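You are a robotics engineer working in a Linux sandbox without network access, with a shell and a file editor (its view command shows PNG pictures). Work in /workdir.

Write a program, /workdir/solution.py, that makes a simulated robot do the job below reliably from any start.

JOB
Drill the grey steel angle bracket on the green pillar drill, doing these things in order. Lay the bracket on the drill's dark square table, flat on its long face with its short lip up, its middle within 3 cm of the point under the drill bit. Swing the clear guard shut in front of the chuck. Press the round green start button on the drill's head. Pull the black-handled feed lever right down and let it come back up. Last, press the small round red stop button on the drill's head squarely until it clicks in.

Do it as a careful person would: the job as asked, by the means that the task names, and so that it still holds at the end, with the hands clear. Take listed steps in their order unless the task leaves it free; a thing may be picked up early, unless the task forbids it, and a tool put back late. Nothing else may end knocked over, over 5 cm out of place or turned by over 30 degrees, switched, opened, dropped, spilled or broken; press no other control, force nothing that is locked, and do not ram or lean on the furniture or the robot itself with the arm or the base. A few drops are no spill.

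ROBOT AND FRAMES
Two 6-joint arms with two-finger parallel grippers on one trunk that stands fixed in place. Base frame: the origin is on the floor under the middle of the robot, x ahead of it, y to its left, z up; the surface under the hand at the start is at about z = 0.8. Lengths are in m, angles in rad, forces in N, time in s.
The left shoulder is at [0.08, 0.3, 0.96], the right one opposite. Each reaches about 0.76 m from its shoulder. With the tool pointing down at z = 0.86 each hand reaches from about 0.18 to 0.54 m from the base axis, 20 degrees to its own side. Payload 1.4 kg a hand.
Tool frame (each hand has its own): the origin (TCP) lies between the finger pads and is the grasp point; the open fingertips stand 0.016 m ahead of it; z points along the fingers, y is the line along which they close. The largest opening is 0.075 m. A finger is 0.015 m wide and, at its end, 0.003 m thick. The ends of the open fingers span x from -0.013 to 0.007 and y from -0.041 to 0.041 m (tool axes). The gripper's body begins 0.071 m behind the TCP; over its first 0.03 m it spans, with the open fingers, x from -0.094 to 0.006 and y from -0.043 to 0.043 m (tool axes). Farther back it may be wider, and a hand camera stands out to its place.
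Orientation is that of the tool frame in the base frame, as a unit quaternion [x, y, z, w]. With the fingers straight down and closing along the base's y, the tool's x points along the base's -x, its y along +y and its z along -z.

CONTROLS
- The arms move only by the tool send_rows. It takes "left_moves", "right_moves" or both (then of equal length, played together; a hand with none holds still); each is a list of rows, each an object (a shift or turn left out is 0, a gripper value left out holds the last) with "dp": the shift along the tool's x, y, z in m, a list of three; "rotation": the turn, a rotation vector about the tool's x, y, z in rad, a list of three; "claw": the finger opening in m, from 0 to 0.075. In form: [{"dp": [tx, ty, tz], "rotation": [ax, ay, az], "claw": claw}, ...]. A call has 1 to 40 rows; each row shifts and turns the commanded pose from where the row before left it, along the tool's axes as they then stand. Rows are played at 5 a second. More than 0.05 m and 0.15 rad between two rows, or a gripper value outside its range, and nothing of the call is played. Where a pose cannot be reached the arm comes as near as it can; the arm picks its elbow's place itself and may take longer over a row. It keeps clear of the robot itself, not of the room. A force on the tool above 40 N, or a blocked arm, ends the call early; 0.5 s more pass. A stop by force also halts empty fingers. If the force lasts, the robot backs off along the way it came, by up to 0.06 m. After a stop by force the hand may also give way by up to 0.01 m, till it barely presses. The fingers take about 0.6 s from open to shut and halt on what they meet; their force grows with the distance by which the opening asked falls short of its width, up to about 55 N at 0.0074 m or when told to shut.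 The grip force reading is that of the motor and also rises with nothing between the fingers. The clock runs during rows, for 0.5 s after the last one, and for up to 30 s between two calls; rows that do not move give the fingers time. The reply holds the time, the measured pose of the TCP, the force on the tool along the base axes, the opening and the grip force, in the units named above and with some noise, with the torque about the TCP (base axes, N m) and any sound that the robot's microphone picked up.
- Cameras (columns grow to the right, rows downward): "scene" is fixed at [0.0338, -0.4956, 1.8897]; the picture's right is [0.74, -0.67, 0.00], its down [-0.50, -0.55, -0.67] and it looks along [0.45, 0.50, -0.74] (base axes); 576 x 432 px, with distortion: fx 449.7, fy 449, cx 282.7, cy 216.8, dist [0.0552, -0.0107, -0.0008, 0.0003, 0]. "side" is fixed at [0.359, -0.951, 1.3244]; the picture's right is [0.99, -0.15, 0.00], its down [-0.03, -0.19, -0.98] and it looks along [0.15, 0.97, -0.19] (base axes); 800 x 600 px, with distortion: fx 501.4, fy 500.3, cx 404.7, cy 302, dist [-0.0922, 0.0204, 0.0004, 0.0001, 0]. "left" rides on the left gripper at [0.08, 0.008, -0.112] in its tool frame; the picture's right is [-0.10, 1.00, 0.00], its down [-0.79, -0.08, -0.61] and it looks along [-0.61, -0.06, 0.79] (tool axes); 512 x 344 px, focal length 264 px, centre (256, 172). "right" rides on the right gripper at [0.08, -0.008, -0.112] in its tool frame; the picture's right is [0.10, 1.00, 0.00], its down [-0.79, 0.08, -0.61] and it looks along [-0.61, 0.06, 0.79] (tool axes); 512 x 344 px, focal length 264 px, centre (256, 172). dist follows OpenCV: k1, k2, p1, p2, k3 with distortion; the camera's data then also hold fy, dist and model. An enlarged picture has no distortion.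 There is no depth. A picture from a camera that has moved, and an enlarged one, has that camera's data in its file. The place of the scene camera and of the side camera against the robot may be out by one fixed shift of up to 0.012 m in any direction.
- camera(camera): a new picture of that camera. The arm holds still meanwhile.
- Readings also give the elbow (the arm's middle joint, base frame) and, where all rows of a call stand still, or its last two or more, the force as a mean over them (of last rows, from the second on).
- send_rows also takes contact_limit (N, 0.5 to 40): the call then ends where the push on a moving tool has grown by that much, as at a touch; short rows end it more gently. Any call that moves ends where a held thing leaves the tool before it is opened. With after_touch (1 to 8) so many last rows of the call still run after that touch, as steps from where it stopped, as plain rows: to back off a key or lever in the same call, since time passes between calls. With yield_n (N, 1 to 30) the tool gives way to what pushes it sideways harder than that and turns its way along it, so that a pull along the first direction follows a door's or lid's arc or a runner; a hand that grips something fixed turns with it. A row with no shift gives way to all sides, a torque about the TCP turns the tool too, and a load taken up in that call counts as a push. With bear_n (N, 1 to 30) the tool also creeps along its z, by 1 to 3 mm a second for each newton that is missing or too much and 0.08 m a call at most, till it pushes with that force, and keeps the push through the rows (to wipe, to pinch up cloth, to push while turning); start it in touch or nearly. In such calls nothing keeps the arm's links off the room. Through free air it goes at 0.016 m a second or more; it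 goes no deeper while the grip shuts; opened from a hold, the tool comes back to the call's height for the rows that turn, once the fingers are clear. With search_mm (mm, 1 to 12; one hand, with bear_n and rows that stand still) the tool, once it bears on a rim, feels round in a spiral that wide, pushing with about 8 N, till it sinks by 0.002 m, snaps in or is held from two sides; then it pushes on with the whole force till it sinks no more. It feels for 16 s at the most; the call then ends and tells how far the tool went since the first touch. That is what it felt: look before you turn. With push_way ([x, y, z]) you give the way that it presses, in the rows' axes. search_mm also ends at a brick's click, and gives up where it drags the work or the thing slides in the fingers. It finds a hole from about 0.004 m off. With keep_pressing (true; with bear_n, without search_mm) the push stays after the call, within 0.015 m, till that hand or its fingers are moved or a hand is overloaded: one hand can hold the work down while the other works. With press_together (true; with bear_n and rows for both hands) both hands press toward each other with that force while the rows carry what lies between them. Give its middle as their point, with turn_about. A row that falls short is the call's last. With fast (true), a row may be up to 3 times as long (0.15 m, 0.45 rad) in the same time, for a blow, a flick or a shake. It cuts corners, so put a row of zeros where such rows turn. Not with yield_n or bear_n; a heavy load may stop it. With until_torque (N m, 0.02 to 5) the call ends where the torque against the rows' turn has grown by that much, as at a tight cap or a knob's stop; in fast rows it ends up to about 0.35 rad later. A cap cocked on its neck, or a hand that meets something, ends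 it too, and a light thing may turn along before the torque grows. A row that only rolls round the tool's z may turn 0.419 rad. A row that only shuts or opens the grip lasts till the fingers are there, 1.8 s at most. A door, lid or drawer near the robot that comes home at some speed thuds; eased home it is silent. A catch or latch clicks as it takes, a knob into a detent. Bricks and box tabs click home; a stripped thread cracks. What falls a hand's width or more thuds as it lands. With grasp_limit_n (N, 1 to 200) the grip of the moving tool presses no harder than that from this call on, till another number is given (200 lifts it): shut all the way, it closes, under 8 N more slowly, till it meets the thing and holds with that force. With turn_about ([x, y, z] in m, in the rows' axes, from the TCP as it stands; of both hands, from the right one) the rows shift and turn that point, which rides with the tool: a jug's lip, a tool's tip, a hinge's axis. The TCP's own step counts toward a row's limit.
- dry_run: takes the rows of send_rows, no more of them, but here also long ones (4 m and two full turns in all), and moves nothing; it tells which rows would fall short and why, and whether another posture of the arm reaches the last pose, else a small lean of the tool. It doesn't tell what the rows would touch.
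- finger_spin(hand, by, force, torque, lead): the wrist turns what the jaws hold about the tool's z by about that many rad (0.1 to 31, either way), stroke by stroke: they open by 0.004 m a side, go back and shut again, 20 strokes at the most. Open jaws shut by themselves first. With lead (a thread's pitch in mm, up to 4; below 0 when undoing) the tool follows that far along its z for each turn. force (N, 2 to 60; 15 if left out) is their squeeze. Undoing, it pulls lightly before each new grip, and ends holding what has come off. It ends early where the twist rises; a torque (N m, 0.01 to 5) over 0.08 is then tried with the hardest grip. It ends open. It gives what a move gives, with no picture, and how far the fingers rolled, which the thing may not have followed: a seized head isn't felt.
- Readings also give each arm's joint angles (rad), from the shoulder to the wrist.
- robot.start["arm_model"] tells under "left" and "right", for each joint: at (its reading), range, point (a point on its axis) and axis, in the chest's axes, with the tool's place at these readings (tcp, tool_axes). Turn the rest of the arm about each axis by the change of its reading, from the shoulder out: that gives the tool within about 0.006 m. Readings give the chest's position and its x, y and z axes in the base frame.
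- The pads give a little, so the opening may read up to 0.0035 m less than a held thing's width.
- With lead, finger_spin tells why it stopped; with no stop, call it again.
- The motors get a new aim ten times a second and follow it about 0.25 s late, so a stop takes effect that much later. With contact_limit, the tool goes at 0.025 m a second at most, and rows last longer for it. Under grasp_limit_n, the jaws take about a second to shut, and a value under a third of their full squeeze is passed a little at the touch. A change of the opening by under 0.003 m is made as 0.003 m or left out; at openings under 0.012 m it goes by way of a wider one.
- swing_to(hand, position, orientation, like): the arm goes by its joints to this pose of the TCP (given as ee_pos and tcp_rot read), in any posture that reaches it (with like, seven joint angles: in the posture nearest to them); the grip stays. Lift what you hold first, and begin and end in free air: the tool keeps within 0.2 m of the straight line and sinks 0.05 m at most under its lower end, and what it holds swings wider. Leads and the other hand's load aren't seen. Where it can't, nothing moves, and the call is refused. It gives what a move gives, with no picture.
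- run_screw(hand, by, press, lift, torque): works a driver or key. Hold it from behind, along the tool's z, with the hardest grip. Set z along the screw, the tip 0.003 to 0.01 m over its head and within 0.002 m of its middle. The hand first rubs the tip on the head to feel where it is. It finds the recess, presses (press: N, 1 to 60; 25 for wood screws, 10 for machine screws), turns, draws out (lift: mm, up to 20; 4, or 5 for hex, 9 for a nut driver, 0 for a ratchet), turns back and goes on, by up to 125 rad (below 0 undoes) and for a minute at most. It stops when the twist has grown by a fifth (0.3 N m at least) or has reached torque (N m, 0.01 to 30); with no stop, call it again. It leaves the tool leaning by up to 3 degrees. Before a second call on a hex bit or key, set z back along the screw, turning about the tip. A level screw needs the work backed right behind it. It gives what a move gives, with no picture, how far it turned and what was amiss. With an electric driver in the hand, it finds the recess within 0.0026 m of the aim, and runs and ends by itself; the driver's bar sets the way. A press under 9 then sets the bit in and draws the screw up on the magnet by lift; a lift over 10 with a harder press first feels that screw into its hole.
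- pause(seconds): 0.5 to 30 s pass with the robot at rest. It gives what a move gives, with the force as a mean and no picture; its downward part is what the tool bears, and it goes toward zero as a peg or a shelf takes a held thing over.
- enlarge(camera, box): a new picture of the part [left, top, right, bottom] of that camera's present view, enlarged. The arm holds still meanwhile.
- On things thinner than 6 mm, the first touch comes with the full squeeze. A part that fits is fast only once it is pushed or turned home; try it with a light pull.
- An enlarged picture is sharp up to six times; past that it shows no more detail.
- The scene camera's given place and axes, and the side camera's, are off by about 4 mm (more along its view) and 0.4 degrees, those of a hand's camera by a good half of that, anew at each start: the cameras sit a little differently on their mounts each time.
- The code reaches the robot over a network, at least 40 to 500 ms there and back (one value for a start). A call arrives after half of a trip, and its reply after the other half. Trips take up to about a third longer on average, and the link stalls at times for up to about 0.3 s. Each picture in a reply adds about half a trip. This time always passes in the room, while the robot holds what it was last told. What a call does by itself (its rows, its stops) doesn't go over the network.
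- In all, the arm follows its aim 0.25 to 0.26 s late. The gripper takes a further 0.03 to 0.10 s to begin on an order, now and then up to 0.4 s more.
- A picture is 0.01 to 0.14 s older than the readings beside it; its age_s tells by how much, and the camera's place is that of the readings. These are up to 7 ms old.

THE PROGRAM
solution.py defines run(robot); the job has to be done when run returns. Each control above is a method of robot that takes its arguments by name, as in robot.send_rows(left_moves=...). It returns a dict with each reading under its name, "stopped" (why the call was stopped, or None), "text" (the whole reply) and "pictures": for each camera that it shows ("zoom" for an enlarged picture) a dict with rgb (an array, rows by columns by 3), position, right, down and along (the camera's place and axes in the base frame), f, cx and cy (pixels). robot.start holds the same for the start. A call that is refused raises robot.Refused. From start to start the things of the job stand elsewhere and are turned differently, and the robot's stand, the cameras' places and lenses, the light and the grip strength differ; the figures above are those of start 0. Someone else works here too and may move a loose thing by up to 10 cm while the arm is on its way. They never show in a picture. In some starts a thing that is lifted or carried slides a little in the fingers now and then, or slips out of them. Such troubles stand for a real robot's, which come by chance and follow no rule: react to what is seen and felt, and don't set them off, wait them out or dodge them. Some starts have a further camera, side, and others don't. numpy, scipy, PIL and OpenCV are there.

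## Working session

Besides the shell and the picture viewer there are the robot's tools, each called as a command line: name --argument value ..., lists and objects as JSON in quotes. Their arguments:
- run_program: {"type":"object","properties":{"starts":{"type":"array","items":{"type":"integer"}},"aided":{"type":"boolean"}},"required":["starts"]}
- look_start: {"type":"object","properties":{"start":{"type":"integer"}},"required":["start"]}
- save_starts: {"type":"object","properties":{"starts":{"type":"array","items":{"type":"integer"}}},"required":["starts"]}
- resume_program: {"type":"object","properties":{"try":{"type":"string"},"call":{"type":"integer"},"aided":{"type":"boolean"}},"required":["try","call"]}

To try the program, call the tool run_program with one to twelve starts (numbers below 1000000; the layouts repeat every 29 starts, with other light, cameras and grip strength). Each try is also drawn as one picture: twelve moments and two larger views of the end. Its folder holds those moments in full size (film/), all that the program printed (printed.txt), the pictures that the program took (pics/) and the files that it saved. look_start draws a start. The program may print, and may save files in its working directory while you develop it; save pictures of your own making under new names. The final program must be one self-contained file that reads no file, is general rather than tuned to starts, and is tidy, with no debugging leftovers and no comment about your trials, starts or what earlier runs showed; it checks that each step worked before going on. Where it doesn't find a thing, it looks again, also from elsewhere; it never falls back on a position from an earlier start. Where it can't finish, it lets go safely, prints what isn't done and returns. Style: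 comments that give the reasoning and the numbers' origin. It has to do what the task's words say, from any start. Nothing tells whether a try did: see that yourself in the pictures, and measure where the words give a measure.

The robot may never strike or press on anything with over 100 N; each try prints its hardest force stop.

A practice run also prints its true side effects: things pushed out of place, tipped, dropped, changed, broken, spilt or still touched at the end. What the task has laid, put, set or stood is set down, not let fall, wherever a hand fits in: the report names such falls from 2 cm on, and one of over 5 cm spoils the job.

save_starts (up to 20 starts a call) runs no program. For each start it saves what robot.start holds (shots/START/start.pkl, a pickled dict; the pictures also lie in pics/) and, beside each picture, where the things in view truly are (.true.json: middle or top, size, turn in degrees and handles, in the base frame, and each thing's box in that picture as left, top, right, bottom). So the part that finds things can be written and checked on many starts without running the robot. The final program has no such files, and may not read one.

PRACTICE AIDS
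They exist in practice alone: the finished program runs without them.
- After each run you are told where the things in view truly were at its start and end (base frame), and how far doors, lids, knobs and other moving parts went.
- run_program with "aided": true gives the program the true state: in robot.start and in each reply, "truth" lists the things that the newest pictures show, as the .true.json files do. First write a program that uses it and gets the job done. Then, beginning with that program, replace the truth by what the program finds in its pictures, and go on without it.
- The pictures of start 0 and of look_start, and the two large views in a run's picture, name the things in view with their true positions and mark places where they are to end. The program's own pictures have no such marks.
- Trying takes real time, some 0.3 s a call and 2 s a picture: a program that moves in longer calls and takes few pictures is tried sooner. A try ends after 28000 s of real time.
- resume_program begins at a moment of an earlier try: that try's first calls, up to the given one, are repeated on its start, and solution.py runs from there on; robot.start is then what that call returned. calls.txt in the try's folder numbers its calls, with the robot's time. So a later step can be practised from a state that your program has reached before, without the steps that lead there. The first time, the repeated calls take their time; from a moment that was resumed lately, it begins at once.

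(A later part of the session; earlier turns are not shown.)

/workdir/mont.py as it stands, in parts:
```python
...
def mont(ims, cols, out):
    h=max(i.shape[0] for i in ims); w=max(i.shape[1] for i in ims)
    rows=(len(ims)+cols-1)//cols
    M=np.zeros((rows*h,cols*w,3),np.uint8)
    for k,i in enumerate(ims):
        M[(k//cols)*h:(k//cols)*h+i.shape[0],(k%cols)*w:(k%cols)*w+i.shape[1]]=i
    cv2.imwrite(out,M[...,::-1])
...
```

```bash
cd /workdir && cat summ.py mont.py show.py pm.py herr.py && python3 summ.py | head -50; cat shots/0/pics/*scene*.true.json | head -c 3000
```

```text
import pickle, json, numpy as np, glob, os
for s in sorted(int(x) for x in os.listdir('shots')):
    d=pickle.load(open(f'shots/{s}/start.pkl','rb'))
    T={}
    for f in glob.glob(f'shots/{s}/pics/*.true.json'):
        for t in json.load(open(f))['things']: T[t['name']]=t
    b=T.get('engine bracket',{}); tb=T['drill table']; g=T['chuck guard']; l=T['drill feed lever']
    print(s, 'side' in d['pictures'], 'br',b.get('centre'),b.get('yaw'),b.get('tilt'),b.get('size'),'tab',tb['top'],tb['yaw'],'g',g['now'],g['pivot'],'lev',l['pivot'],l['handles'],'scene',d['pictures']['scene']['position'], d['chest position'], d['right_ee_pos'])
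import pickle, sys, numpy as np, cv2
def mont(ims, cols, out):
    h=max(i.shape[0] for i in ims); w=max(i.shape[1] for i in ims)
    rows=(len(ims)+cols-1)//cols
    M=np.zeros((rows*h,cols*w,3),np.uint8)
    for k,i in enumerate(ims):
        M[(k//cols)*h:(k//cols)*h+i.shape[0],(k%cols)*w:(k%cols)*w+i.shape[1]]=i
    cv2.imwrite(out,M[...,::-1])
if __name__=='__main__':
    cam=sys.argv[1]; cols=int(sys.argv[2]); out=sys.argv[3]
    ims=[]
    for s in sys.argv[4:]:
        im=pickle.load(open(f'shots/{s}/start.pkl','rb'))['pictures'][cam]['rgb'].copy()
        cv2.putText(im,s,(5,20),0,0.7,(255,255,0),2); ims.append(im)
    mont(ims,cols,out)
import pickle, sys, cv2
from mont import mont
run=sys.argv[1]; L=pickle.load(open(f'runs/{run}/log.pkl','rb'))
cols=int(sys.argv[2]); sc=float(sys.argv[3]); sel=sys.argv[4:]
idx=[i for i,l in enumerate(L) if str(i) in sel or l['cam'] in sel or l['tag'] in sel]
ims=[]
for i in idx:
    im=cv2.resize(L[i]['pic']['rgb'],None,fx=sc,fy=sc,interpolation=cv2.INTER_AREA if sc<1 else cv2.INTER_CUBIC); cv2.putText(im,f"{i} {L[i]['tag']}",(5,18),0,0.6,(255,255,0),2); ims.append(im)
mont(ims,cols,'v/a.png')
import sys, cv2, glob
from mont import mont
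run=sys.argv[1]; cols=int(sys.argv[2]); w=int(sys.argv[3]); ims=[]
for n in sys.argv[4:]:
    for f in sorted(glob.glob(f'runs/{run}/pics/{int(n):03d}_*.png') if n.isdigit() else glob.glob(f'runs/{run}/{n}')):
        im=cv2.imread(f)[...,::-1]; s=w/im.shape[1]; im=cv2.resize(im,None,fx=s,fy=s,interpolation=cv2.INTER_AREA if s<1 else cv2.INTER_CUBIC); cv2.putText(im,f.split('/')[-1][:-4],(5,16),0,0.5,(255,255,0),1); ims.append(im)
mont(ims,cols,'v/a.png')
from fit0 import *
from mont import mont
import sys
m=model(pickle.load(open('par.pkl','rb'))); ims=[]
for run in sys.argv[1:]:
  print(run)
  for l in pickle.load(open(f'runs/{run}/log.pkl','rb')):
    if l['cam'] not in('left','right'): continue
    h=l['cam']; D=np.array(l['T']['drill table']['top']); v=V(l['pic'],D,h); v.sample(m); v.coarse(m,.14,.007)
    q=v.refine(m,[8,8,6,4,3,2,2],np.array([.08]*3+[.015]*3)); p,R=v.pose()
    dR=R.T@v.R0; tcp=np.array(l['state'][h+'_ee_pos'])-D; tt=p+dR@(tcp-v.p0); Rt=Rot.from_quat(l['state'][h+'_tcp_rot']).as_matrix(); w=np.degrees(Rot.from_matrix(dR).as_rotvec())
    print(h[0],'q%.2f n%3d'%(q,len(v.ts)),'rot',w.round(1),'tool',(Rt.T@w).round(1),'cam',(1000*(p-v.p0)).round(0),'tcp',(1000*(tt-tcp)).round(0),np.round(l['state'][h+'_joint angles'],2)[[0,1,3,4,5,6]]); ims.append(v.draw(m))
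mont(ims,3,'v/a.png')
0 True br [0.699, -0.256, 0.815] 90.0 0 [0.09, 0.05, 0.03] tab [0.65, 0.05, 0.92] -90.0 g 90.0 [0.675, 0.106, 1.1] lev [0.67, -0.023, 1.22] [[0.57, -0.044, 1.327]] scene [ 0.0338 -0.4956  1.8897] [0.0002, -0.0, 0.96] [0.3963, -0.2973, 0.8842]
1 True br [0.671, -0.176, 0.815] 90.0 0 [0.09, 0.05, 0.03] tab [0.7, 0.0, 0.92] -90.0 g 90.0 [0.725, 0.056, 1.1] lev [0.72, -0.073, 1.22] [[0.62, -0.094, 1.327]] scene [-0.0781  0.6355  2.1013] [0.0002, 0.0001, 0.96] [0.3985, -0.2992, 0.8844]
2 True br [0.532, -0.088, 0.815] 90.0 0 [0.09, 0.05, 0.03] tab [0.7, 0.0, 0.92] -90.0 g 90.0 [0.725, 0.056, 1.1] lev [0.72, -0.073, 1.22] [[0.62, -0.094, 1.327]] scene [0.1518 0.4972 1.8033] [-0.0001, -0.0, 0.9599] [0.3974, -0.299, 0.8842]
3 True br [0.754, -0.18, 0.815] 90.0 0 [0.09, 0.05, 0.03] tab [0.65, 0.05, 0.92] -90.0 g 90.0 [0.675, 0.106, 1.1] lev [0.67, -0.023, 1.22] [[0.57, -0.044, 1.327]] scene [ 1.5000e-03 -5.7350e-01  1.7461e+00] [0.0001, -0.0001, 0.96] [0.3976, -0.2986, 0.8841]
4 True br [0.654, -0.258, 0.815] 90.0 0 [0.09, 0.05, 0.03] tab [0.65, 0.05, 0.92] -90.0 g 90.0 [0.675, 0.106, 1.1] lev [0.67, -0.023, 1.22] [[0.57, -0.044, 1.327]] scene [ 0.2534 -0.811   1.6536] [-0.0, 0.0, 0.96] [0.3968, -0.2989, 0.8841]
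5 True br [0.607, -0.167, 0.815] 90.0 0 [0.09, 0.05, 0.03] tab [0.65, 0.05, 0.92] -90.0 g 90.0 [0.675, 0.106, 1.1] lev [0.67, -0.023, 1.22] [[0.57, -0.044, 1.327]] scene [-0.002   0.6243  1.6441] [-0.0001, 0.0001, 0.9602] [0.3987, -0.2998, 0.8842]
6 True br [0.569, -0.295, 0.815] 90.0 0 [0.09, 0.05, 0.03] tab [0.65, -0.05, 0.92] -90.0 g 90.0 [0.675, 0.006, 1.1] lev [0.67, -0.123, 1.22] [[0.57, -0.144, 1.327]] scene [-0.114   0.5848  2.1521] [-0.0001, 0.0, 0.9599] [0.2964, -0.565, 0.8862]
7 True br [0.499, -0.345, 0.815] 90.0 0 [0.09, 0.05, 0.03] tab [0.65, -0.05, 0.92] -90.0 g 90.0 [0.675, 0.006, 1.1] lev [0.67, -0.123, 1.22] [[0.57, -0.144, 1.327]] scene [-0.0179 -0.8878  2.1692] [0.0001, -0.0002, 0.9601] [0.2957, -0.5698, 0.8872]
8 True br [0.694, -0.336, 0.815] 90.0 0 [0.09, 0.05, 0.03] tab [0.65, 0.0, 0.92] -90.0 g 90.0 [0.675, 0.056, 1.1] lev [0.67, -0.073, 1.22] [[0.57, -0.094, 1.327]] scene [-0.1434 -0.8998  2.0096] [0.0002, 0.0, 0.96] [0.3983, -0.2976, 0.8841]
9 True br [0.554, -0.177, 0.815] 90.0 0 [0.09, 0.05, 0.03] tab [0.65, 0.05, 0.92] -90.0 g 90.0 [0.675, 0.106, 1.1] lev [0.67, -0.023, 1.22] [[0.57, -0.044, 1.327]] scene [-0.3271  0.6584  1.8816] [0.0001, -0.0, 0.9601] [0.3987, -0.2994, 0.8838]
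10 True br [0.436, -0.257, 0.815] 90.0 0 [0.09, 0.05, 0.03] tab [0.65, 0.0, 0.92] -90.0 g 90.0 [0.675, 0.056, 1.1] lev [0.67, -0.073, 1.22] [[0.57, -0.094, 1.327]] scene [0.1799 0.5927 1.8063] [0.0001, -0.0001, 0.9599] [0.3974, -0.2981, 0.8841]
11 True br [0.671, -0.208, 0.815] 90.0 0 [0.09, 0.05, 0.03] tab [0.7, 0.0, 0.92] -90.0 g 90.0 [0.725, 0.056, 1.1] lev [0.72, -0.073, 1.22] [[0.62, -0.094, 1.327]] scene [-0.1211  0.7378  2.0155] [0.0001, -0.0, 0.9599] [0.3968, -0.3002, 0.8841]
12 True br [0.642, -0.172, 0.815] 90.0 0 [0.09, 0.05, 0.03] tab [0.7, 0.0, 0.92] -90.0 g 90.0 [0.725, 0.056, 1.1] lev [0.72, -0.073, 1.22] [[0.62, -0.094, 1.327]] scene [ 0.1429 -0.8974  1.9613] [-0.0001, 0.0001, 0.96] [0.3985, -0.2968, 0.8844]
13 True br [0.563, -0.331, 0.815] 90.0 0 [0.09, 0.05, 0.03] tab [0.65, -0.05, 0.92] -90.0 g 90.0 [0.675, 0.006, 1.1] lev [0.67, -0.123, 1.22] [[0.57, -0.144, 1.327]] scene [-0.045   0.5666  1.6618] [-0.0001, 0.0, 0.96] [0.2961, -0.5658, 0.8867]
14 True br [0.576, -0.243, 0.815] 90.0 0 [0.09, 0.05, 0.03] tab [0.7, 0.0, 0.92] -90.0 g 90.0 [0.725, 0.056, 1.1] lev [0.72, -0.073, 1.22] [[0.62, -0.094, 1.327]] scene [0.1853 0.6837 1.6933] [0.0001, -0.0001, 0.9601] [0.3964, -0.2998, 0.8841]
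15 True br [0.664, -0.177, 0.815] 90.0 0 [0.09, 0.05, 0.03] tab [0.7, 0.0, 0.92] -90.0 g 90.0 [0.725, 0.056, 1.1] lev [0.72, -0.073, 1.22] [[0.62, -0.094, 1.327]] scene [-0.0417 -0.5582  2.1671] [0.0, -0.0001, 0.9597] [0.3981, -0.3001, 0.8844]
16 True br [0.651, -0.257, 0.815] 90.0 0 [0.09, 0.05, 0.03] tab [0.7, 0.0, 0.92] -90.0 g 90.0 [0.725, 0.056, 1.1] lev [0.72, -0.073, 1.22] [[0.62, -0.094, 1.327]] scene [ 0.0569 -0.6245  1.7351] [0.0001, 0.0, 0.9601] [0.396, -0.2981, 0.8843]
17 True br [0.673, -0.218, 0.815] 90.0 0 [0.09, 0.05, 0.03] tab [0.7, 0.05, 0.92] -90.0 g 90.0 [0.725, 0.106, 1.1] lev [0.72, -0.023, 1.22] [[0.62, -0.044, 1.327]] scene [-0.3459  0.9933  2.2413] [0.0, -0.0, 0.96] [0.3983, -0.2997, 0.8842]
18 True br [0.609, -0.273, 0.815] 90.0 0 [0.09, 0.05, 0.03] tab [0.7, 0.0, 0.92] -90.0 g 90.0 [0.725, 0.056, 1.1] lev [0.72, -0.073, 1.22] [[0.62, -0.094, 1.327]] scene [0.1896 0.5518 1.8546] [-0.0, 0.0001, 0.96] [0.3953, -0.2998, 0.8844]
19 True br [0.64, -0.236, 0.815] 90.0 0 [0.09, 0.05, 0.03] tab [0.7, 0.0, 0.92] -90.0 g 90.0 [0.725, 0.056, 1.1] lev [0.72, -0.073, 1.22] [[0.62, -0.094, 1.327]] scene [0.0809 0.6237 1.7261] [-0.0001, 0.0, 0.9601] [0.3968, -0.298, 0.884]
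20 True br [0.659, -0.322, 0.815] 90.0 0 [0.09, 0.05, 0.03] tab [0.65, -0.05, 0.92] -90.0 g 90.0 [0.675, 0.006, 1.1] lev [0.67, -0.123, 1.22] [[0.57, -0.144, 1.327]] scene [ 0.2324 -0.8346  1.6958] [-0.0, -0.0002, 0.9597] [0.3981, -0.299, 0.884]
21 True br [0.481, -0.184, 0.815] 90.0 0 [0.09, 0.05, 0.03] tab [0.7, 0.0, 0.92] -90.0 g 90.0 [0.725, 0.056, 1.1] lev [0.72, -0.073, 1.22] [[0.62, -0.094, 1.327]] scene [-0.2265 -0.7956  1.7727] [0.0001, -0.0001, 0.9601] [0.3973, -0.2993, 0.8845]
22 True br [0.748, -0.179, 0.815] 90.0 0 [0.09, 0.05, 0.03] tab [0.65, 0.05, 0.92] -90.0 g 90.0 [0.675, 0.106, 1.1] lev [0.67, -0.023, 1.22] [[0.57, -0.044, 1.327]] scene [0.0163 0.5455 1.7839] [0.0002, 0.0001, 0.96] [0.3985, -0.2996, 0.8842]
23 True br [0.591, -0.226, 0.815] 90.0 0 [0.09, 0.05, 0.03] tab [0.7, 0.0, 0.92] -90.0 g 90.0 [0.725, 0.056, 1.1] lev [0.72, -0.073, 1.22] [[0.62, -0.094, 1.327]] scene [ 0.2647 -0.5703  1.839 ] [0.0001, -0.0, 0.96] [0.3945, -0.2971, 0.8844]
24 True br [0.509, -0.165, 0.815] 90.0 0 [0.09, 0.05, 0.03] tab [0.65, 0.0, 0.92] -90.0 g 90.0 [0.675, 0.056, 1.1] lev [0.67, -0.073, 1.22] [[0.57, -0.094, 1.327]] scene [-0.0428  0.5643  1.6159] [0.0001, -0.0, 0.96] [0.3976, -0.2986, 0.8845]
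25 True br [0.61, -0.201, 0.815] 90.0 0 [0.09, 0.05, 0.03] tab [0.7, 0.05, 0.92] -90.0 g 90.0 [0.725, 0.106, 1.1] lev [0.72, -0.023, 1.22] [[0.62, -0.044, 1.327]] scene [-0.1454  0.6612  2.0196] [0.0, 0.0, 0.96] [0.3993, -0.299, 0.884]
26 True br [0.561, -0.136, 0.815] 90.0 0 [0.09, 0.05, 0.03] tab [0.65, 0.05, 0.92] -90.0 g 90.0 [0.675, 0.106, 1.1] lev [0.67, -0.023, 1.22] [[0.57, -0.044, 1.327]] scene [0.0293 0.5757 1.672 ] [-0.0001, -0.0001, 0.96] [0.3988, -0.2995, 0.8843]
27 True br [0.588, -0.267, 0.815] 90.0 0 [0.09, 0.05, 0.03] tab [0.65, 0.0, 0.92] -90.0 g 90.0 [0.675, 0.056, 1.1] lev [0.67, -0.073, 1.22] [[0.57, -0.094, 1.327]] scene [0.0022 0.5358 1.8069] [-0.0002, -0.0001, 0.9601] [0.3965, -0.2991, 0.8841]
28 True br [0.712, 0.03, 0.815] 90.0 0 [0.09, 0.05, 0.03] tab [0.6, 0.2, 0.92] -90.0 g 90.0 [0.625, 0.256, 1.1] lev [0.62, 0.127, 1.22] [[0.52, 0.106, 1.327]] scene [0.0529 0.3812 1.8912] [-0.0001, 0.0, 0.96] [0.3939, -0.2998, 0.8849]
29 True br [0.699, -0.256, 0.815] 90.0 0 [0.09, 0.05, 0.03] tab [0.65, 0.05, 0.92] -90.0 g 90.0 [0.675, 0.106, 1.1] lev [0.67, -0.023, 1.22] [[0.57, -0.044, 1.327]] scene [-0.1287  0.8044  2.034 ] [0.0001, -0.0, 0.96] [0.3961, -0.2975, 0.8844]
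30 True br [0.671, -0.176, 0.815] 90.0 0 [0.09, 0.05, 0.03] tab [0.7, 0.0, 0.92] -90.0 g 90.0 [0.725, 0.056, 1.1] lev [0.72, -0.073, 1.22] [[0.62, -0.094, 1.327]] scene [-1.6000e-03  6.0770e-01  1.6382e+00] [-0.0001, 0.0001, 0.9601] [0.3983, -0.2993, 0.8841]
31 True br [0.532, -0.088, 0.815] 90.0 0 [0.09, 0.05, 0.03] tab [0.7, 0.0, 0.92] -90.0 g 90.0 [0.725, 0.056, 1.1] lev [0.72, -0.073, 1.22] [[0.62, -0.094, 1.327]] scene [0.1289 0.6136 1.6734] [-0.0001, -0.0, 0.9601] [0.3973, -0.2992, 0.8841]
32 True br [0.754, -0.18, 0.815] 90.0 0 [0.09, 0.05, 0.03] tab [0.65, 0.05, 0.92] -90.0 g 90.0 [0.675, 0.106, 1.1] lev [0.67, -0.023, 1.22] [[0.57, -0.044, 1.327]] scene [0.0537 0.5626 1.796 ] [0.0, -0.0001, 0.9598] [0.3977, -0.299, 0.8844]
33 True br [0.654, -0.258, 0.815] 90.0 0 [0.09, 0.05, 0.03] tab [0.65, 0.05, 0.92] -90.0 g 90.0 [0.675, 0.106, 1.1] lev [0.67, -0.023, 1.22] [[0.57, -0.044, 1.327]] scene [0.015  0.5666 1.8175] [-0.0001, -0.0, 0.96] [0.3967, -0.2989, 0.8838]
34 True br [0.607, -0.167, 0.815] 90.0 0 [0.09, 0.05, 0.03] tab [0.65, 0.05, 0.92] -90.0 g 90.0 [0.675, 0.106, 1.1] lev [0.67, -0.023, 1.22] [[0.57, -0.044, 1.327]] scene [0.1236 0.5465 1.812 ] [-0.0, -0.0001, 0.9603] [0.3987, -0.2997, 0.8844]
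35 True br [0.569, -0.295, 0.815] 90.0 0 [0.09, 0.05, 0.03] tab [0.65, -0.05, 0.92] -90.0 g 90.0 [0.675, 0.006, 1.1] lev [0.67, -0.123, 1.22] [[0.57, -0.144, 1.327]] scene [ 0.022  -0.8971  2.1831] [-0.0001, -0.0, 0.9601] [0.2963, -0.5649, 0.8862]
36 True br [0.499, -0.345, 0.815] 90.0 0 [0.09, 0.05, 0.03] tab [0.65, -0.05, 0.92] -90.0 g 90.0 [0.675, 0.006, 1.1] lev [0.67, -0.123, 1.22] [[0.57, -0.144, 1.327]] scene [0.1072 0.6084 1.7214] [-0.0002, -0.0, 0.9601] [0.2956, -0.5699, 0.8872]
37 True br [0.694, -0.336, 0.815] 90.0 0 [0.09, 0.05, 0.03] tab [0.65, 0.0, 0.92] -90.0 g 90.0 [0.675, 0.056, 1.1] lev [0.67, -0.073, 1.22] [[0.57, -0.094, 1.327]] scene [ 0.1554 -0.8282  1.6932] [0.0, 0.0002, 0.9599] [0.3987, -0.2976, 0.884]
38 True br [0.554, -0.177, 0.815] 90.0 0 [0.09, 0.05, 0.03] tab [0.65, 0.05, 0.92] -90.0 g 90.0 [0.675, 0.106, 1.1] lev [0.67, -0.023, 1.22] [[0.57, -0.044, 1.327]] scene [0.2151 0.5404 1.8334] [0.0, 0.0, 0.96] [0.3986, -0.299, 0.8836]
39 True br [0.436, -0.257, 0.815] 90.0 0 [0.09, 0.05, 0.03] tab [0.65, 0.0, 0.92] -90.0 g 90.0 [0.675, 0.056, 1.1] lev [0.67, -0.073, 1.22] [[0.57, -0.094, 1.327]] scene [0.117  0.7656 2.1142] [0.0, 0.0001, 0.9601] [0.3977, -0.2981, 0.884]
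{"time_s": 0.0, "things": [{"name": "engine bracket", "centre": [0.699, -0.256, 0.815], "size": [0.09, 0.05, 0.03], "yaw": 90.0, "tilt": 0, "foot_top_z": [0.8, 0.83], "box": [391, 293, 425, 331]}, {"name": "drill table", "top": [0.65, 0.05, 0.92], "size": [0.024, 0.024], "yaw": -90.0}, {"name": "chuck guard", "centre": [0.633, 0.167, 1.076], "handles": [[0.584, 0.199, 1.1]], "moves": "turns", "axis": [0.0, 0.0, -1.0], "pivot": [0.675, 0.106, 1.1], "now": 90.0, "shut_open": [0.0, 100.0], "box": [255, 149, 307, 196]}, {"name": "pillar drill start button", "centre": [0.576, 0.078, 1.25], "handles": [[0.571, 0.078, 1.25]], "moves": "slides", "axis": [1.0, 0.0, 0.0], "now": -0.0, "shut_open": [0.0, 0.004], "box": [285, 140, 295, 150]}, {"name": "drill feed lever", "centre": [0.591, -0.039, 1.305], "handles": [[0.57, -0.044, 1.327]], "moves": "turns", "axis": [0.0, -1.0, 0.0], "pivot": [0.67, -0.023, 1.22], "now": -0.0, "shut_open": [0.0, 100.0], "box": [316, 132, 358, 166]}, {"name": "pillar drill stop button", "centre": [0.576, 0.022, 1.25], "handles": [[0.571, 0.022, 1.25]], "moves": "slides", "axis": [1.0, 0.0, 0.0], "now": -0.0, "shut_open": [0.0, 0.004], "box": [303, 152, 312, 162]}, {"name": "wire wheel start button", "centre": [0.581, -0.56, 0.86], "handles": [[0.576, -0.56, 0.86]], "moves": "slides", "axis": [1.0, 0.0, 0.0], "now": -0.0, "shut_open": [0.0, 0.004], "box": [487, 422, 499, 434]}, {"name": "hand tools drawer", "centre": [0.603, -0.15, 0.659], "handles": [[0.387, -0.15, 0.68]], "moves": "slides", "axis": [-1.0, 0.0, 0.0], "now": 0.0, "shut_open": [0.0, 0.359], "box": [250, 311, 368, 437]}, {"name": "drill chuck", "centre": [0.65, 0.05, 1.069], "moves": "turns", "axis": [0.0, 0.0, 1.0], "pivot": [0.65, 0.05, 1.07], "now": 0.0, "shut_open": [0.0, 360.0], "box":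 [310, 184, 326, 214]}, {"name": "pressed parts bin", "centre": [0.67, 0.62, 0.84], "size": [0.2, 0.28, 0.08], "yaw": -90.0, "tilt": 0, "foot_top_z": [0.8, 0.88], "box": [154, 114, 254, 186]}, {"name": "drill quill", "centre": [0.65, 0.05, 1.143], "moves": "slides", "axis": [0.0, 0.0, -1.0], "now": -0.0, "shut_open": [0.0, 0.08]}]}
```

View /workdir/start0/pics/000_side.png

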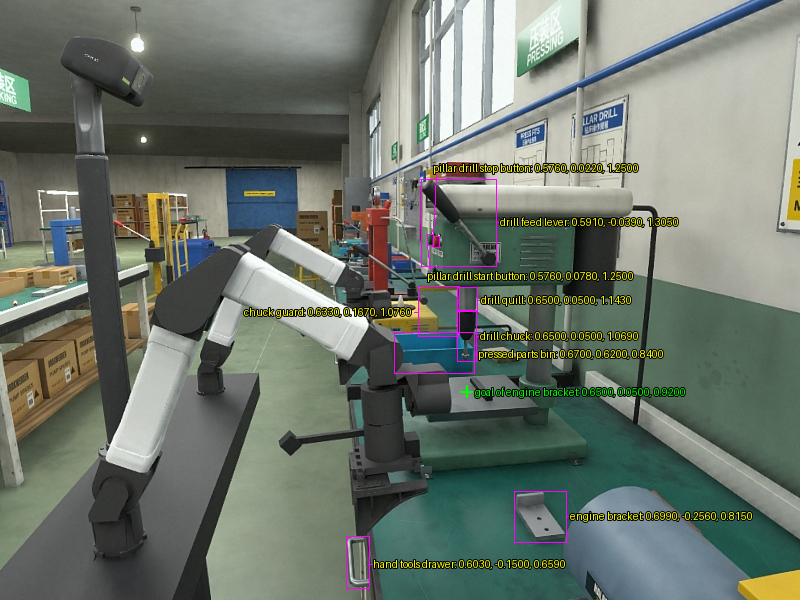

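View /workdir/start0/pics/000_scene.png

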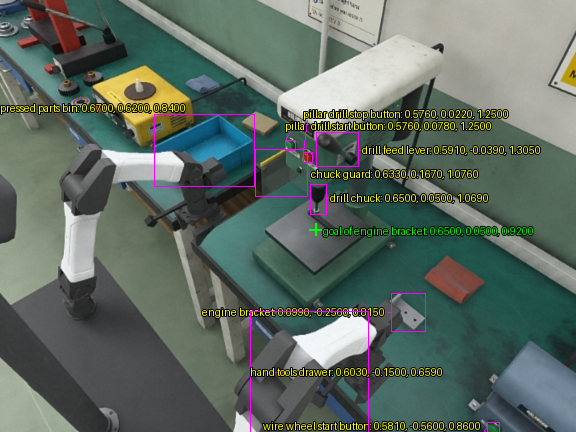

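```bash
cd /workdir && cat > t.py <<'E'
import pickle,cv2,numpy as np
from mont import mont
L=pickle.load(open('runs/007_start12/log.pkl','rb'))
for i,l in enumerate(L): print(i,l['cam'],l['tag'],l['state']['right_gripper_width'],l['T'].get('engine bracket',{}).get('centre'),end=' | ')
ims=[]
for s in (0,3):
    im=pickle.load(open(f'shots/{s}/start.pkl','rb'))['pictures']['right']['rgb']
    im=(255*(im/255.)**.55).astype(np.uint8)[110:,20:480]
    ims.append(cv2.resize(im,None,fx=2.5,fy=2.5,interpolation=cv2.INTER_CUBIC))
mont(ims,1,'v/a.png')
E
python3 t.py
```

```text
0 right  0.075 [0.642, -0.172, 0.815] | 1 zside  0.075 [0.642, -0.172, 0.815] | 2 right  0.075 [0.642, -0.172, 0.815] | 3 zside  0.075 [0.642, -0.172, 0.815] | 4 right  0.0 [0.642, -0.172, 0.815] | 5 zside  0.0 [0.642, -0.172, 0.815] | 6 zside press 0.0 [0.642, -0.172, 0.815] | 7 zside drag 0.0 [0.638, -0.179, 0.815] | 8 zside drag 0.0 [0.63, -0.188, 0.815] | 9 zside drag 0.0 [0.626, -0.195, 0.815] | 10 zside drag 0.0 [0.622, -0.2, 0.815] | 11 right  0.0498 [0.623, -0.201, 0.815] | 12 zside  0.0498 [0.623, -0.201, 0.815] | 13 right  0.0498 [0.623, -0.201, 0.815] | 14 zside  0.0498 [0.623, -0.201, 0.815] | 15 right  0.0498 [0.623, -0.201, 0.815] | 16 zside at 0.0498 [0.623, -0.201, 0.815] | 17 right  0.0076 [0.621, -0.203, 0.815] | 18 zside shut 0.0076 [0.621, -0.203, 0.815] | 19 right  0.0076 [0.607, -0.207, 0.819] | 20 zside up 0.0076 [0.607, -0.207, 0.819] | 21 right  0.0076 [0.543, -0.23, 0.943] | 22 zside  0.0076 [0.543, -0.23, 0.943] | 23 right  0.0076 [0.593, -0.02, 0.974] | 24 zside front 0.0076 [0.593, -0.02, 0.974] | 25 right  0.0076 [0.624, -0.019, 0.945] | 26 zside  0.0076 [0.624, -0.019, 0.945] | 27 right  0.0076 [0.629, -0.016, 0.935] | 28 zside down 0.0076 [0.629, -0.016, 0.935] | 29 zside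 open 0.0196 [0.629, -0.016, 0.935] | 30 right  0.0196 [0.632, -0.015, 0.935] | 31 zside pitched 0.0196 [0.632, -0.015, 0.935] | 32 right  0.0076 [0.676, -0.005, 0.935] | 33 zside slid 0.0076 [0.676, -0.005, 0.935] | 34 right  0.0746 [0.672, -0.006, 0.935] | 35 zside end 0.0746 [0.672, -0.006, 0.935] | 
```

View /workdir/v/a.png

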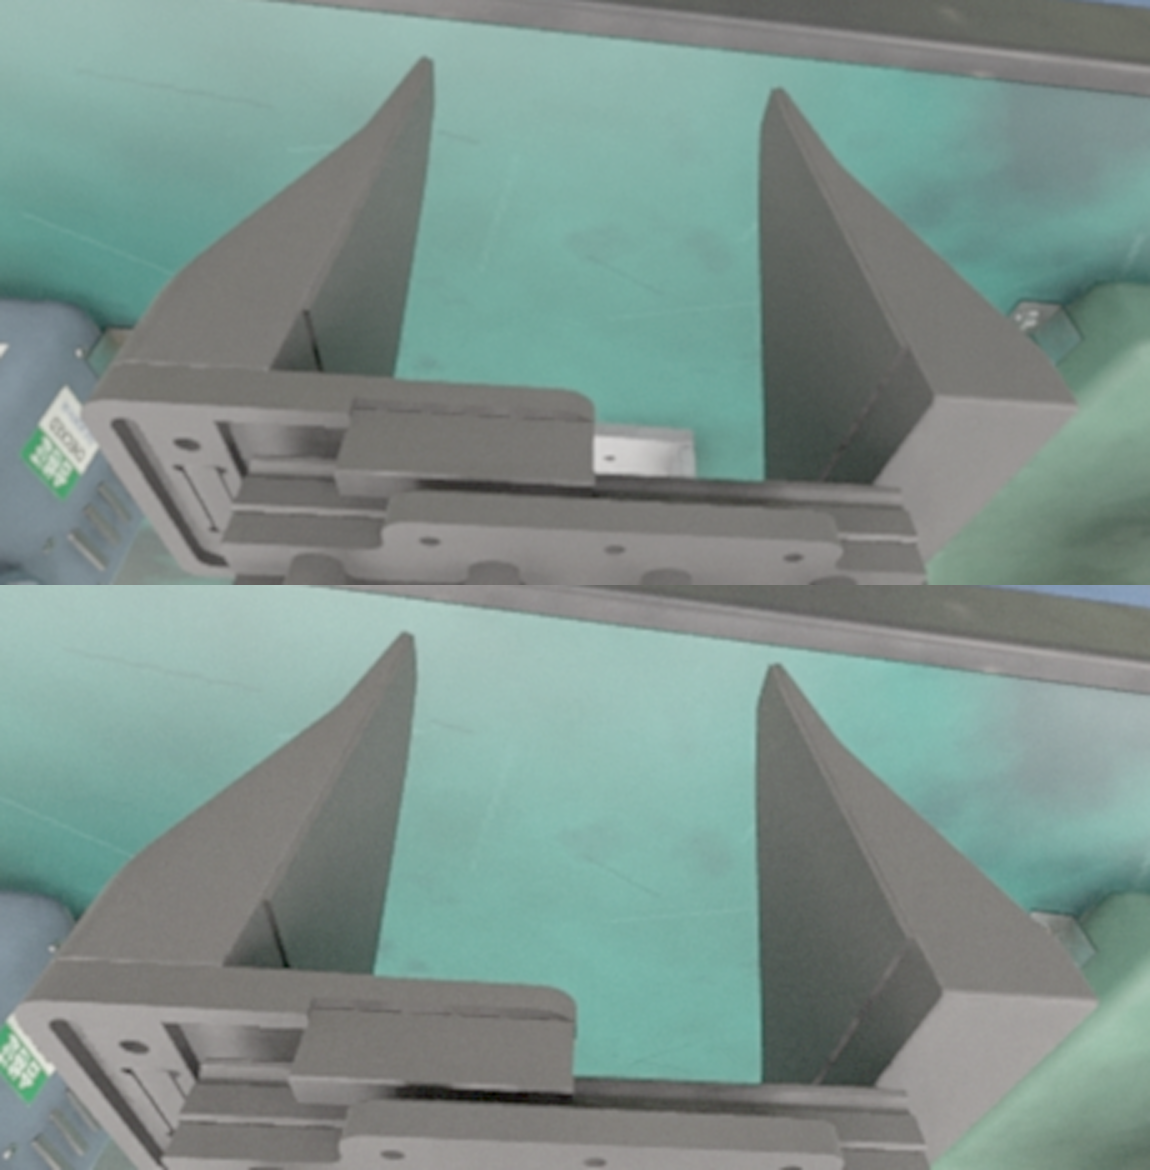

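```bash
mkdir -p /workdir/parts && cd /workdir && cat > parts/a_geom.py <<'E'
import copy
import itertools
from functools import cached_property

import cv2
import numpy as np
from scipy.spatial.transform import Rotation

HANDS = ("right", "left")
X, Y, Z = np.eye(3)


class Trouble(Exception):
    """A step could not be done."""


# ---------------------------------------------------------------- geometry

def turn(vector):
    return cv2.Rodrigues(np.array(vector, float))[0]


def about(axis, degrees):
    return turn(axis * np.radians(degrees))


def frame(place=(0, 0, 0), axes=np.eye(3)):
    pose = np.eye(4)
    pose[:3, :3], pose[:3, 3] = axes, place
    return pose


def nudge(twist):
    """The pose made of a rotation vector and a shift."""
    return frame(twist[3:], turn(twist[:3]))


def twist_of(pose):
    return np.r_[Rotation.from_matrix(pose[:3, :3]).as_rotvec(), pose[:3, 3]]


def inverse(pose):
    return frame(-pose[:3, 3] @ pose[:3, :3], pose[:3, :3].T)


def apply(pose, points):
    return np.asarray(points, float) @ pose[:3, :3].T + pose[:3, 3]


def shifted(pose, by):
    return frame(by) @ pose


def backed(pose, by):
    """A tool pose drawn back along its fingers."""
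    return pose @ frame(-by * Z)


def blend(a, b, share):
    """The pose that share of the straight way from a to b."""
    return a @ nudge(share * twist_of(inverse(a) @ b))


def flat(x, y, z, yaw):
    return frame((x, y, z), about(Z, yaw))


def yaw_of(pose):
    return np.degrees(np.arctan2(pose[1, 0], pose[0, 0]))


def aim(yaw, pitch, roll=0):
    """Tool axes; pitch 0 points the fingers down, pitch 90 ahead."""
    return about(Z, yaw) @ about(Y, 180 - pitch) @ about(Z, roll)


def length(vectors):
    return np.linalg.norm(vectors, axis=-1)

E
cat > parts/b_shapes.py <<'E'

# ---------------------------------------------------------------- shapes

class Shape:
    """Rounded boxes, rods and drawn lines, and the edges that they show to a camera."""

    def __init__(self, boxes=(), rods=(), lines=(), signs=(), solids=()):
        self.boxes = [(np.array(low), np.array(high), r) for low, high, r in boxes]
        self.rods = [(np.array(a), np.array(b), r) for a, b, r in rods]
        self.lines = [pair for line in lines for pair in zip(line, line[1:])]
        self.signs = [pair for sign in signs for pair in zip(sign, sign[1:] + sign[:1])]
        # Solids hide what lies behind them. They are shrunk, so as not to hide their own edges.
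        shrunk = [(low + .3 * r + .001, high - .3 * r - .001) for low, high, r in self.boxes]
        shrunk += [(np.add(low, .0005), np.subtract(high, .0005)) for low, high in solids]
        self.solids = np.reshape(shrunk, (-1, 2, 3))

    def segments(self, eye):
        found = list(self.lines)
        # Signs are on faces that look along -x; at under 7 degrees they are only a streak.
        found += [(a, b) for a, b in self.signs if a[0] - eye[0] > .12 * length(eye - a)]
        for low, high, r in self.boxes:
            for k, si, sj in itertools.product(range(3), (-1, 1), (-1, 1)):
                i, j = (k + 1) % 3, (k + 2) % 3
                a, b = low + r, high - r
                a[i] = b[i] = high[i] - r if si > 0 else low[i] + r
                a[j] = b[j] = high[j] - r if sj > 0 else low[j] + r
                faces_seen = int(si * (eye[i] - a[i]) > r) + int(sj * (eye[j] - a[j]) > r)
                # A rounded edge shows only where it is the outline.
                if faces_seen == 1 or (faces_seen == 2 and r == 0):
                    out = np.zeros(3)
                    out[i], out[j] = a[j] - eye[j], eye[i] - a[i]
                    out *= r * np.sign(out[i] * si + out[j] * sj) / length(out)
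                    found.append((a + out, b + out))
        for a, b, r in self.rods:
            out = np.cross(b - a, eye - a)
            out *= r / length(out)
            found += [(a + out, b + out), (a - out, b - out)]
        return np.array(found)

    def hides(self, points, eye):
        rays = eye - points + 1e-9
        steps = (self.solids[:, :, None] - points) / rays
        enter, leave = steps.min(1).max(2), steps.max(1).min(2)
        return ((enter < leave) & (leave > 0) & (enter < 1)).any(0)

    def edges(self, eye, spacing):
        """Points on the visible edges, about that angle apart, and the edges' directions."""
        ends = self.segments(eye)
        along = ends[:, 1] - ends[:, 0]
        sight = ends.mean(1) - eye
        counts = np.clip(length(np.cross(along, sight)) / length(sight) ** 2 / spacing, 1, 25).astype(int)
        which = np.repeat(np.arange(len(ends)), counts)
        share = (np.arange(len(which)) - (np.cumsum(counts) - counts)[which] + .5) / counts[which]
        points = ends[which, 0] + share[:, None] * along[which]
        seen = ~self.hides(points, eye)
        return points[seen], along[which][seen]


def plate(x, y0, y1, z0, z1):
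    return [(x, y0, z0), (x, y1, z0), (x, y1, z1), (x, y0, z1)]


def disc(x, y, z, r):
    return [(x, y + r * np.cos(t), z + r * np.sin(t)) for t in np.arange(12) * np.pi / 6]


# The drill's frame has its origin on the table under the bit, x toward the column and z up.
# Its dimensions are those of this type of drill, measured by fitting its edges in pictures.
BENCH_Z = -.12
BENCH_FRONT = -.25
TABLE = ((-.100, -.100, -.0175), (.128, .100, 0), 0)
FENCE = ((.030, -.0585, 0), (.0444, .0585, .0105), 0)
FOOT = ((-.141, -.121, BENCH_Z), (.240, .121, -.077), .0126)
HEAD = ((-.065, -.060, .241), (.209, .060, .400), .0136)
COVER = ((-.079, -.075, .381), (.330, .075, .4405), .020)
BUTTONS = [np.array([-.079, y, .330]) for y in (.028, -.028)]
LAMP = np.array([-.072, 0, .270])
LEVER_HUB = np.array([.020, -.072, .300])
LEVER_REST = 47.2       # degrees above level
LEVER_TRAVEL = 100      # degrees from rest to its stop
GUARD_PIVOT = np.array([.025, .056, 0])


def on_lever(radius, pulled=0):
    """A point of the lever's axis; the lever leans outward by 0.15 of its length."""
    angle = np.radians(LEVER_REST - pulled)
    return LEVER_HUB + radius * np.array([-np.cos(angle), -.15, np.sin(angle)])


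def on_guard(out, along, z, opened):
    """A point that swings with the guard. The front pane is 0.07 out and reaches 0.106 along."""
    return GUARD_PIVOT + about(Z, -opened) @ (-out, -along, z)


DRILL = Shape(
    boxes=[TABLE, FENCE, FOOT, HEAD, COVER],
    rods=[((.170, 0, .03), (.170, 0, .24), .028),         # column
          ((0, 0, .19), (0, 0, .24), .020),               # quill
          ((0, 0, .15), (0, 0, .178), .0195),             # chuck
          (on_lever(.11), on_lever(.185), .0135),         # lever's handle
          (on_lever(.03), on_lever(.10), .006)],          # lever's rod
    signs=[plate(-.0817, -.05, .05, .3954, .4261),        # warning label
           plate(-.0656, .0046, .0514, .3002, .3125),     # words under the buttons
           plate(-.0656, -.0514, -.0046, .3002, .3125)] + [disc(*b, .0103) for b in BUTTONS],
    solids=[((.150, -.020, 0), (.190, .020, .24)), ((-.014, -.014, .125), (.014, .014, .24))])

# The bracket's frame has its origin under its middle; the lip is at its +y end.
# It is 0.09 x 0.05 x 0.03 and bent from 8 mm steel, which makes about 0.35 kg.
PROFILE = [(-.045, 0), (.045, 0), (.045, .03), (.037, .03), (.037, .008), (-.045, .008), (-.045, 0)]
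BRACKET = Shape(
    lines=[[(x, y, z) for y, z in PROFILE] for x in (-.025, .025)]
    + [[(-.025, y, z), (.025, y, z)] for y, z in PROFILE[1:]],
    solids=[((-.025, -.045, -.002), (.025, .045, .008)), ((-.025, .037, 0), (.025, .045, .03))])
BRACKET_WEIGHT = 3.4
BRACKET_BALANCE = np.array([0, .008, .007])
LIP_Y = .041

# A finger's outline as (tool x, distance from its inner face, tool z), measured in the hand's camera.
FINGER = [(.005, .024, -.060), (.005, .021, -.050), (.004, .007, -.012), (.002, .003, .016),
          (-.001, 0, .016), (-.012, 0, .005), (-.060, 0, -.035)]


def fingers(opening):
    return Shape(lines=[[(x, side * (opening / 2 + out), z) for x, out, z in FINGER] for side in (-1, 1)])

E
cat > parts/c_view.py <<'E'

# ---------------------------------------------------------------- pictures

def camera_pose(picture):
    axes = np.column_stack([picture[key] for key in ("right", "down", "along")])
    return frame(picture["position"], Rotation.from_matrix(axes).as_matrix())


def contrast(step):
    """Size of a step in log colour. A change of hue counts threefold, as shadows make none."""
    return np.sqrt(step.mean(-1) ** 2 + 9 * step.var(-1))


class View:
    """One picture. Its methods take points in the camera's own axes."""

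    def __init__(self, camera, picture):
        self.camera, self.pose = camera, camera_pose(picture)
        self.focal = picture["f"]
        self.centre = np.array([picture["cx"], picture["cy"]]) - .5
        self.rgb = np.asarray(picture["rgb"])
        if picture.get("dist") is not None:
            wanted = np.array([[self.focal, 0, picture["cx"]], [0, self.focal, picture["cy"]], [0, 0, 1]])
            lens = wanted.copy()
            lens[1, 1] = picture["fy"]
            self.rgb = cv2.undistort(self.rgb, lens, np.array(picture["dist"]), None, wanted)
        # In logarithms brightness and colour cast drop out of every difference;
        # the 15 keeps the grain of dark parts from growing.
        self.log = cv2.GaussianBlur(np.log(self.rgb.astype(np.float32) + 15), (0, 0), .8)
        self.free = np.zeros(self.rgb.shape[:2], np.uint8)
        self.free[4:-4, 4:-4] = 1

    def pixels(self, points):
        return self.focal * points[..., :2] / np.maximum(points[..., 2:], .01) + self.centre

    def cells(self, points):
        """Row and column of each point; those outside fall on the border, which is not free."""
        spots = np.clip(np.round(self.pixels(points)), 0, np.subtract(self.free.shape[::-1], 1)).astype(int)
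        return spots[..., 1], spots[..., 0]

    def shows(self, points):
        return self.free[self.cells(points)] > 0

    def colours(self, points):
        return self.log[self.cells(points)]

    def block(self, points):
        """Leave out the part of the picture that a convex body with these corners covers."""
        hull = cv2.convexHull(np.round(self.pixels(points)).astype(np.int32))
        cv2.fillConvexPoly(self.free, hull, 0)
        cv2.polylines(self.free, [hull], True, 0, 7)

    def normals(self, points, directions):
        along = self.pixels(points + 1e-3 * directions) - self.pixels(points)
        return along[:, ::-1] * (1, -1) / (length(along)[:, None] + 1e-12)

    @cached_property
    def edge_maps(self):
        """For eight directions, how clear an edge (0 to 1) lies within a pixel of each place."""
        across, down = cv2.Sobel(self.log, -1, 1, 0) / 8, cv2.Sobel(self.log, -1, 0, 1) / 8
        maps = np.array([contrast(across * np.cos(a) + down * np.sin(a)) for a in np.arange(8) * np.pi / 8])
        top = maps.max(0) + 1e-6
        maps = (np.minimum(top / .1, 1) * (maps / top) ** 4).astype(np.float32)
        return np.array([cv2.dilate(m, np.ones((3, 3))) * self.free for m in maps])

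    def scores(self, points, directions, tries):
        """Mean edge clearness under each of several slightly different placings of the points."""
        normals = self.normals(points, directions)
        bins = np.round(np.arctan2(normals[:, 1], normals[:, 0]) * 8 / np.pi).astype(int) % 8
        return self.edge_maps[(bins, *self.cells(tries))].mean(1)

    def match(self, points, directions, reach):
        """Look across each edge point, up to reach pixels; give the edge found and its weight."""
        spots, normals = self.pixels(points), self.normals(points, directions)
        offsets = np.arange(-reach - 1, reach + 1.01, .5)
        line = spots[:, None] + offsets[:, None] * normals[:, None]
        profile = 0
        for aside in (-1, 0, 1):
            grid = (line + aside * (normals[:, ::-1] * (1, -1))[:, None]).astype(np.float32)
            profile = profile + cv2.remap(self.log, grid, None, cv2.INTER_LINEAR, None, cv2.BORDER_REPLICATE) / 3
        steps = contrast(profile[:, 2:] - profile[:, :-2])
        before, here, after, offsets = steps[:, :-2], steps[:, 1:-1], steps[:, 2:], offsets[2:-2]
        # Of several clear edges (0.15 and over) the nearest is the likeliest; 0.015 is mere grain.
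        merit = np.minimum(here, .15) * np.exp(-.5 * (offsets / (.6 * reach)) ** 2) * (here >= before) * (here >= after)
        best = np.arange(len(points)), merit.argmax(1)
        bend = np.minimum(before[best] - 2 * here[best] + after[best], -1e-9)
        found = offsets[best[1]] + np.clip(.25 * (before[best] - after[best]) / bend, -.5, .5)
        return spots + found[:, None] * normals, normals, np.minimum(here[best] / .1, 1) * (merit[best] > .015)

    def misses(self, points, targets, normals):
        """Pixels from each point to its edge, and how they change with a twist of the points."""
        slope = np.column_stack([normals, -(normals * points[:, :2]).sum(1) / points[:, 2]])
        slope *= self.focal / points[:, 2:]
        return ((targets - self.pixels(points)) * normals).sum(1), np.hstack([np.cross(points, slope), slope])

E
cat > fing.py <<'E'
import pickle,sys
exec(open('parts/a_geom.py').read()+open('parts/b_shapes.py').read()+open('parts/c_view.py').read())
from mont import mont
np.set_printoptions(precision=4,suppress=True,linewidth=170)
V=[]
for s in range(40):
    d=pickle.load(open(f'shots/{s}/start.pkl','rb'))
    for h in HANDS:
        v=View(h,d['pictures'][h]); T=frame(d[h+'_ee_pos'],Rotation.from_quat(d[h+'_tcp_rot']).as_matrix()); v.X=inverse(v.pose)@T; v.x=np.zeros(6); v.w=d[h+'_gripper_width']; V.append(v)
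F=np.array(FINGER)
sig=np.array([.005]*3+[.003]*3)
def pts(F,w=.075):
    P=[];D=[]
    for side in(-1,1):
        A=np.c_[F[:,0],side*(w/2+F[:,1]),F[:,2]]
        for a,b,n in zip(A,A[1:],(4,12,7,1,4,12)):
            for t in (np.arange(n)+.5)/n: P.append(a+t*(b-a)); D.append(b-a)
    return np.array(P),np.array(D)
free=[(i,j) for i in range(7) for j in range(3) if not(j==1 and i>3) and not (j==2 and i in(0,6))]
F0=F.copy()
for it,L in enumerate([16,16,12,8,8,6,4,3,3,2,2,2]):
    H=np.eye(len(free))/.002**2; g=H@np.array([F0[k]-F[k] for k in free]); Q=[]
    for v in V:
        if it==5: v.x=v.x*0
        for LL in ([16,10,L] if it==5 else [L]):
            P,D=pts(F); Xc=nudge(v.x)@v.X; tg,n,w=v.match(apply(Xc,P),D@Xc[:3,:3].T,LL)
            for k in range(4):
                Xc=nudge(v.x)@v.X; r,J=v.misses(apply(Xc,P),tg,n); ww=w/(1+(r/(LL/3))**2)
                A=np.linalg.inv(J.T@(ww[:,None]*J)+np.diag(1/sig**2)); b=J.T@(ww*r)-v.x/sig**2; v.x=v.x+A@b
        Jm=[]
        for k in free:
            G=F.copy(); G[k]+=1e-6; Jm.append((r-v.misses(apply(Xc,pts(G)[0]),tg,n)[0])/1e-6)
        Jm=np.array(Jm).T; B=Jm.T@(ww[:,None]*J); H+=Jm.T@(ww[:,None]*Jm)-B@A@B.T; g+=Jm.T@(ww*r)-B@A@b; Q.append(np.mean((abs(r)<1)&(w>0)))
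    for k,dd in zip(free,np.linalg.solve(H,g)): F[k]+=dd
    xs=np.array([v.x for v in V]); print(L,np.mean(Q).round(2),np.min(Q).round(2),xs.mean(0)*1000,xs.std(0)*1000)
print(F); print(np.abs(xs).max(0)*1000, np.sort(Q)[:10])
ims=[]
for v in V[:4]:
    im=cv2.resize((255*(v.rgb/255.)**.55).astype(np.uint8),None,fx=1.5,fy=1.5)
    for u in v.pixels(apply(nudge(v.x)@v.X,pts(F)[0])): cv2.circle(im,tuple(np.round((u+.5)*1.5-.5).astype(int)),1,(255,0,255),-1)
    ims.append(im[150:])
mont(ims,2,'v/a.png')
E
python3 fing.py
```

```text
16 0.51 0.11 [-2.3396 -3.8634 -0.6266  0.4129 -2.1595 -3.1397] [4.7664 6.6961 5.5404 1.8335 1.4994 2.9043]
16 0.72 0.35 [ 4.6163  0.2486 -2.4673 -0.1794 -0.5629  0.1203] [5.8303 4.8197 4.374  1.5888 1.6281 2.7412]
12 0.92 0.51 [-1.2949 -1.4572 -1.8148  0.1098 -1.0201 -0.5966] [4.6632 3.2659 5.0832 1.3245 1.4299 2.6409]
8 0.95 0.76 [-0.1388 -0.9332 -1.3645  0.074  -0.7775 -0.974 ] [4.0196 2.1835 3.5019 1.3717 1.4564 2.7428]
8 0.96 0.74 [-0.2784 -0.8165 -1.3648  0.0647 -0.9888 -0.6802] [3.7785 1.8883 3.5793 1.382  1.4563 2.8009]
6 0.96 0.72 [-0.0788 -0.7464 -1.2799  0.0608 -0.9154 -0.7128] [3.6451 1.7608 3.615  1.3881 1.4627 2.8153]
4 0.97 0.81 [-0.0814 -0.6212 -1.0675  0.0597 -0.8979 -0.743 ] [3.4178 1.6249 3.3882 1.3845 1.4648 2.8151]
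3 0.97 0.88 [-0.0274 -0.5616 -0.8893  0.0648 -0.8953 -0.7168] [3.2541 1.5146 3.1848 1.3845 1.4675 2.8116]
3 0.97 0.88 [ 0.0064 -0.5501 -0.8215  0.0679 -0.8802 -0.7476] [3.2119 1.464  3.1221 1.391  1.4746 2.7979]
2 0.97 0.89 [-0.005  -0.4666 -0.7031  0.0649 -0.8727 -0.7504] [2.8212 1.415  2.8748 1.3907 1.4797 2.7798]
2 0.97 0.88 [ 0.0994 -0.4667 -0.6762  0.0663 -0.8665 -0.7065] [2.8051 1.3466 2.7317 1.3988 1.4888 2.7803]
2 0.97 0.89 [ 0.0645 -0.4596 -0.6914  0.0636 -0.8568 -0.7337] [2.7924 1.3278 2.6644 1.4016 1.4872 2.7785]
[[ 0.0127  0.0182 -0.06  ]
 [ 0.0081  0.0204 -0.051 ]
 [ 0.0057  0.0076 -0.0136]
 [ 0.0057  0.0017  0.0172]
 [ 0.0015  0.      0.0154]
 [-0.0092  0.      0.0126]
 [-0.0411  0.     -0.035 ]]
[6.3377 3.9221 6.8923 4.3045 5.2279 7.5033] [0.8875 0.9    0.9    0.925  0.925  0.925  0.925  0.9375 0.9375 0.9375]
```

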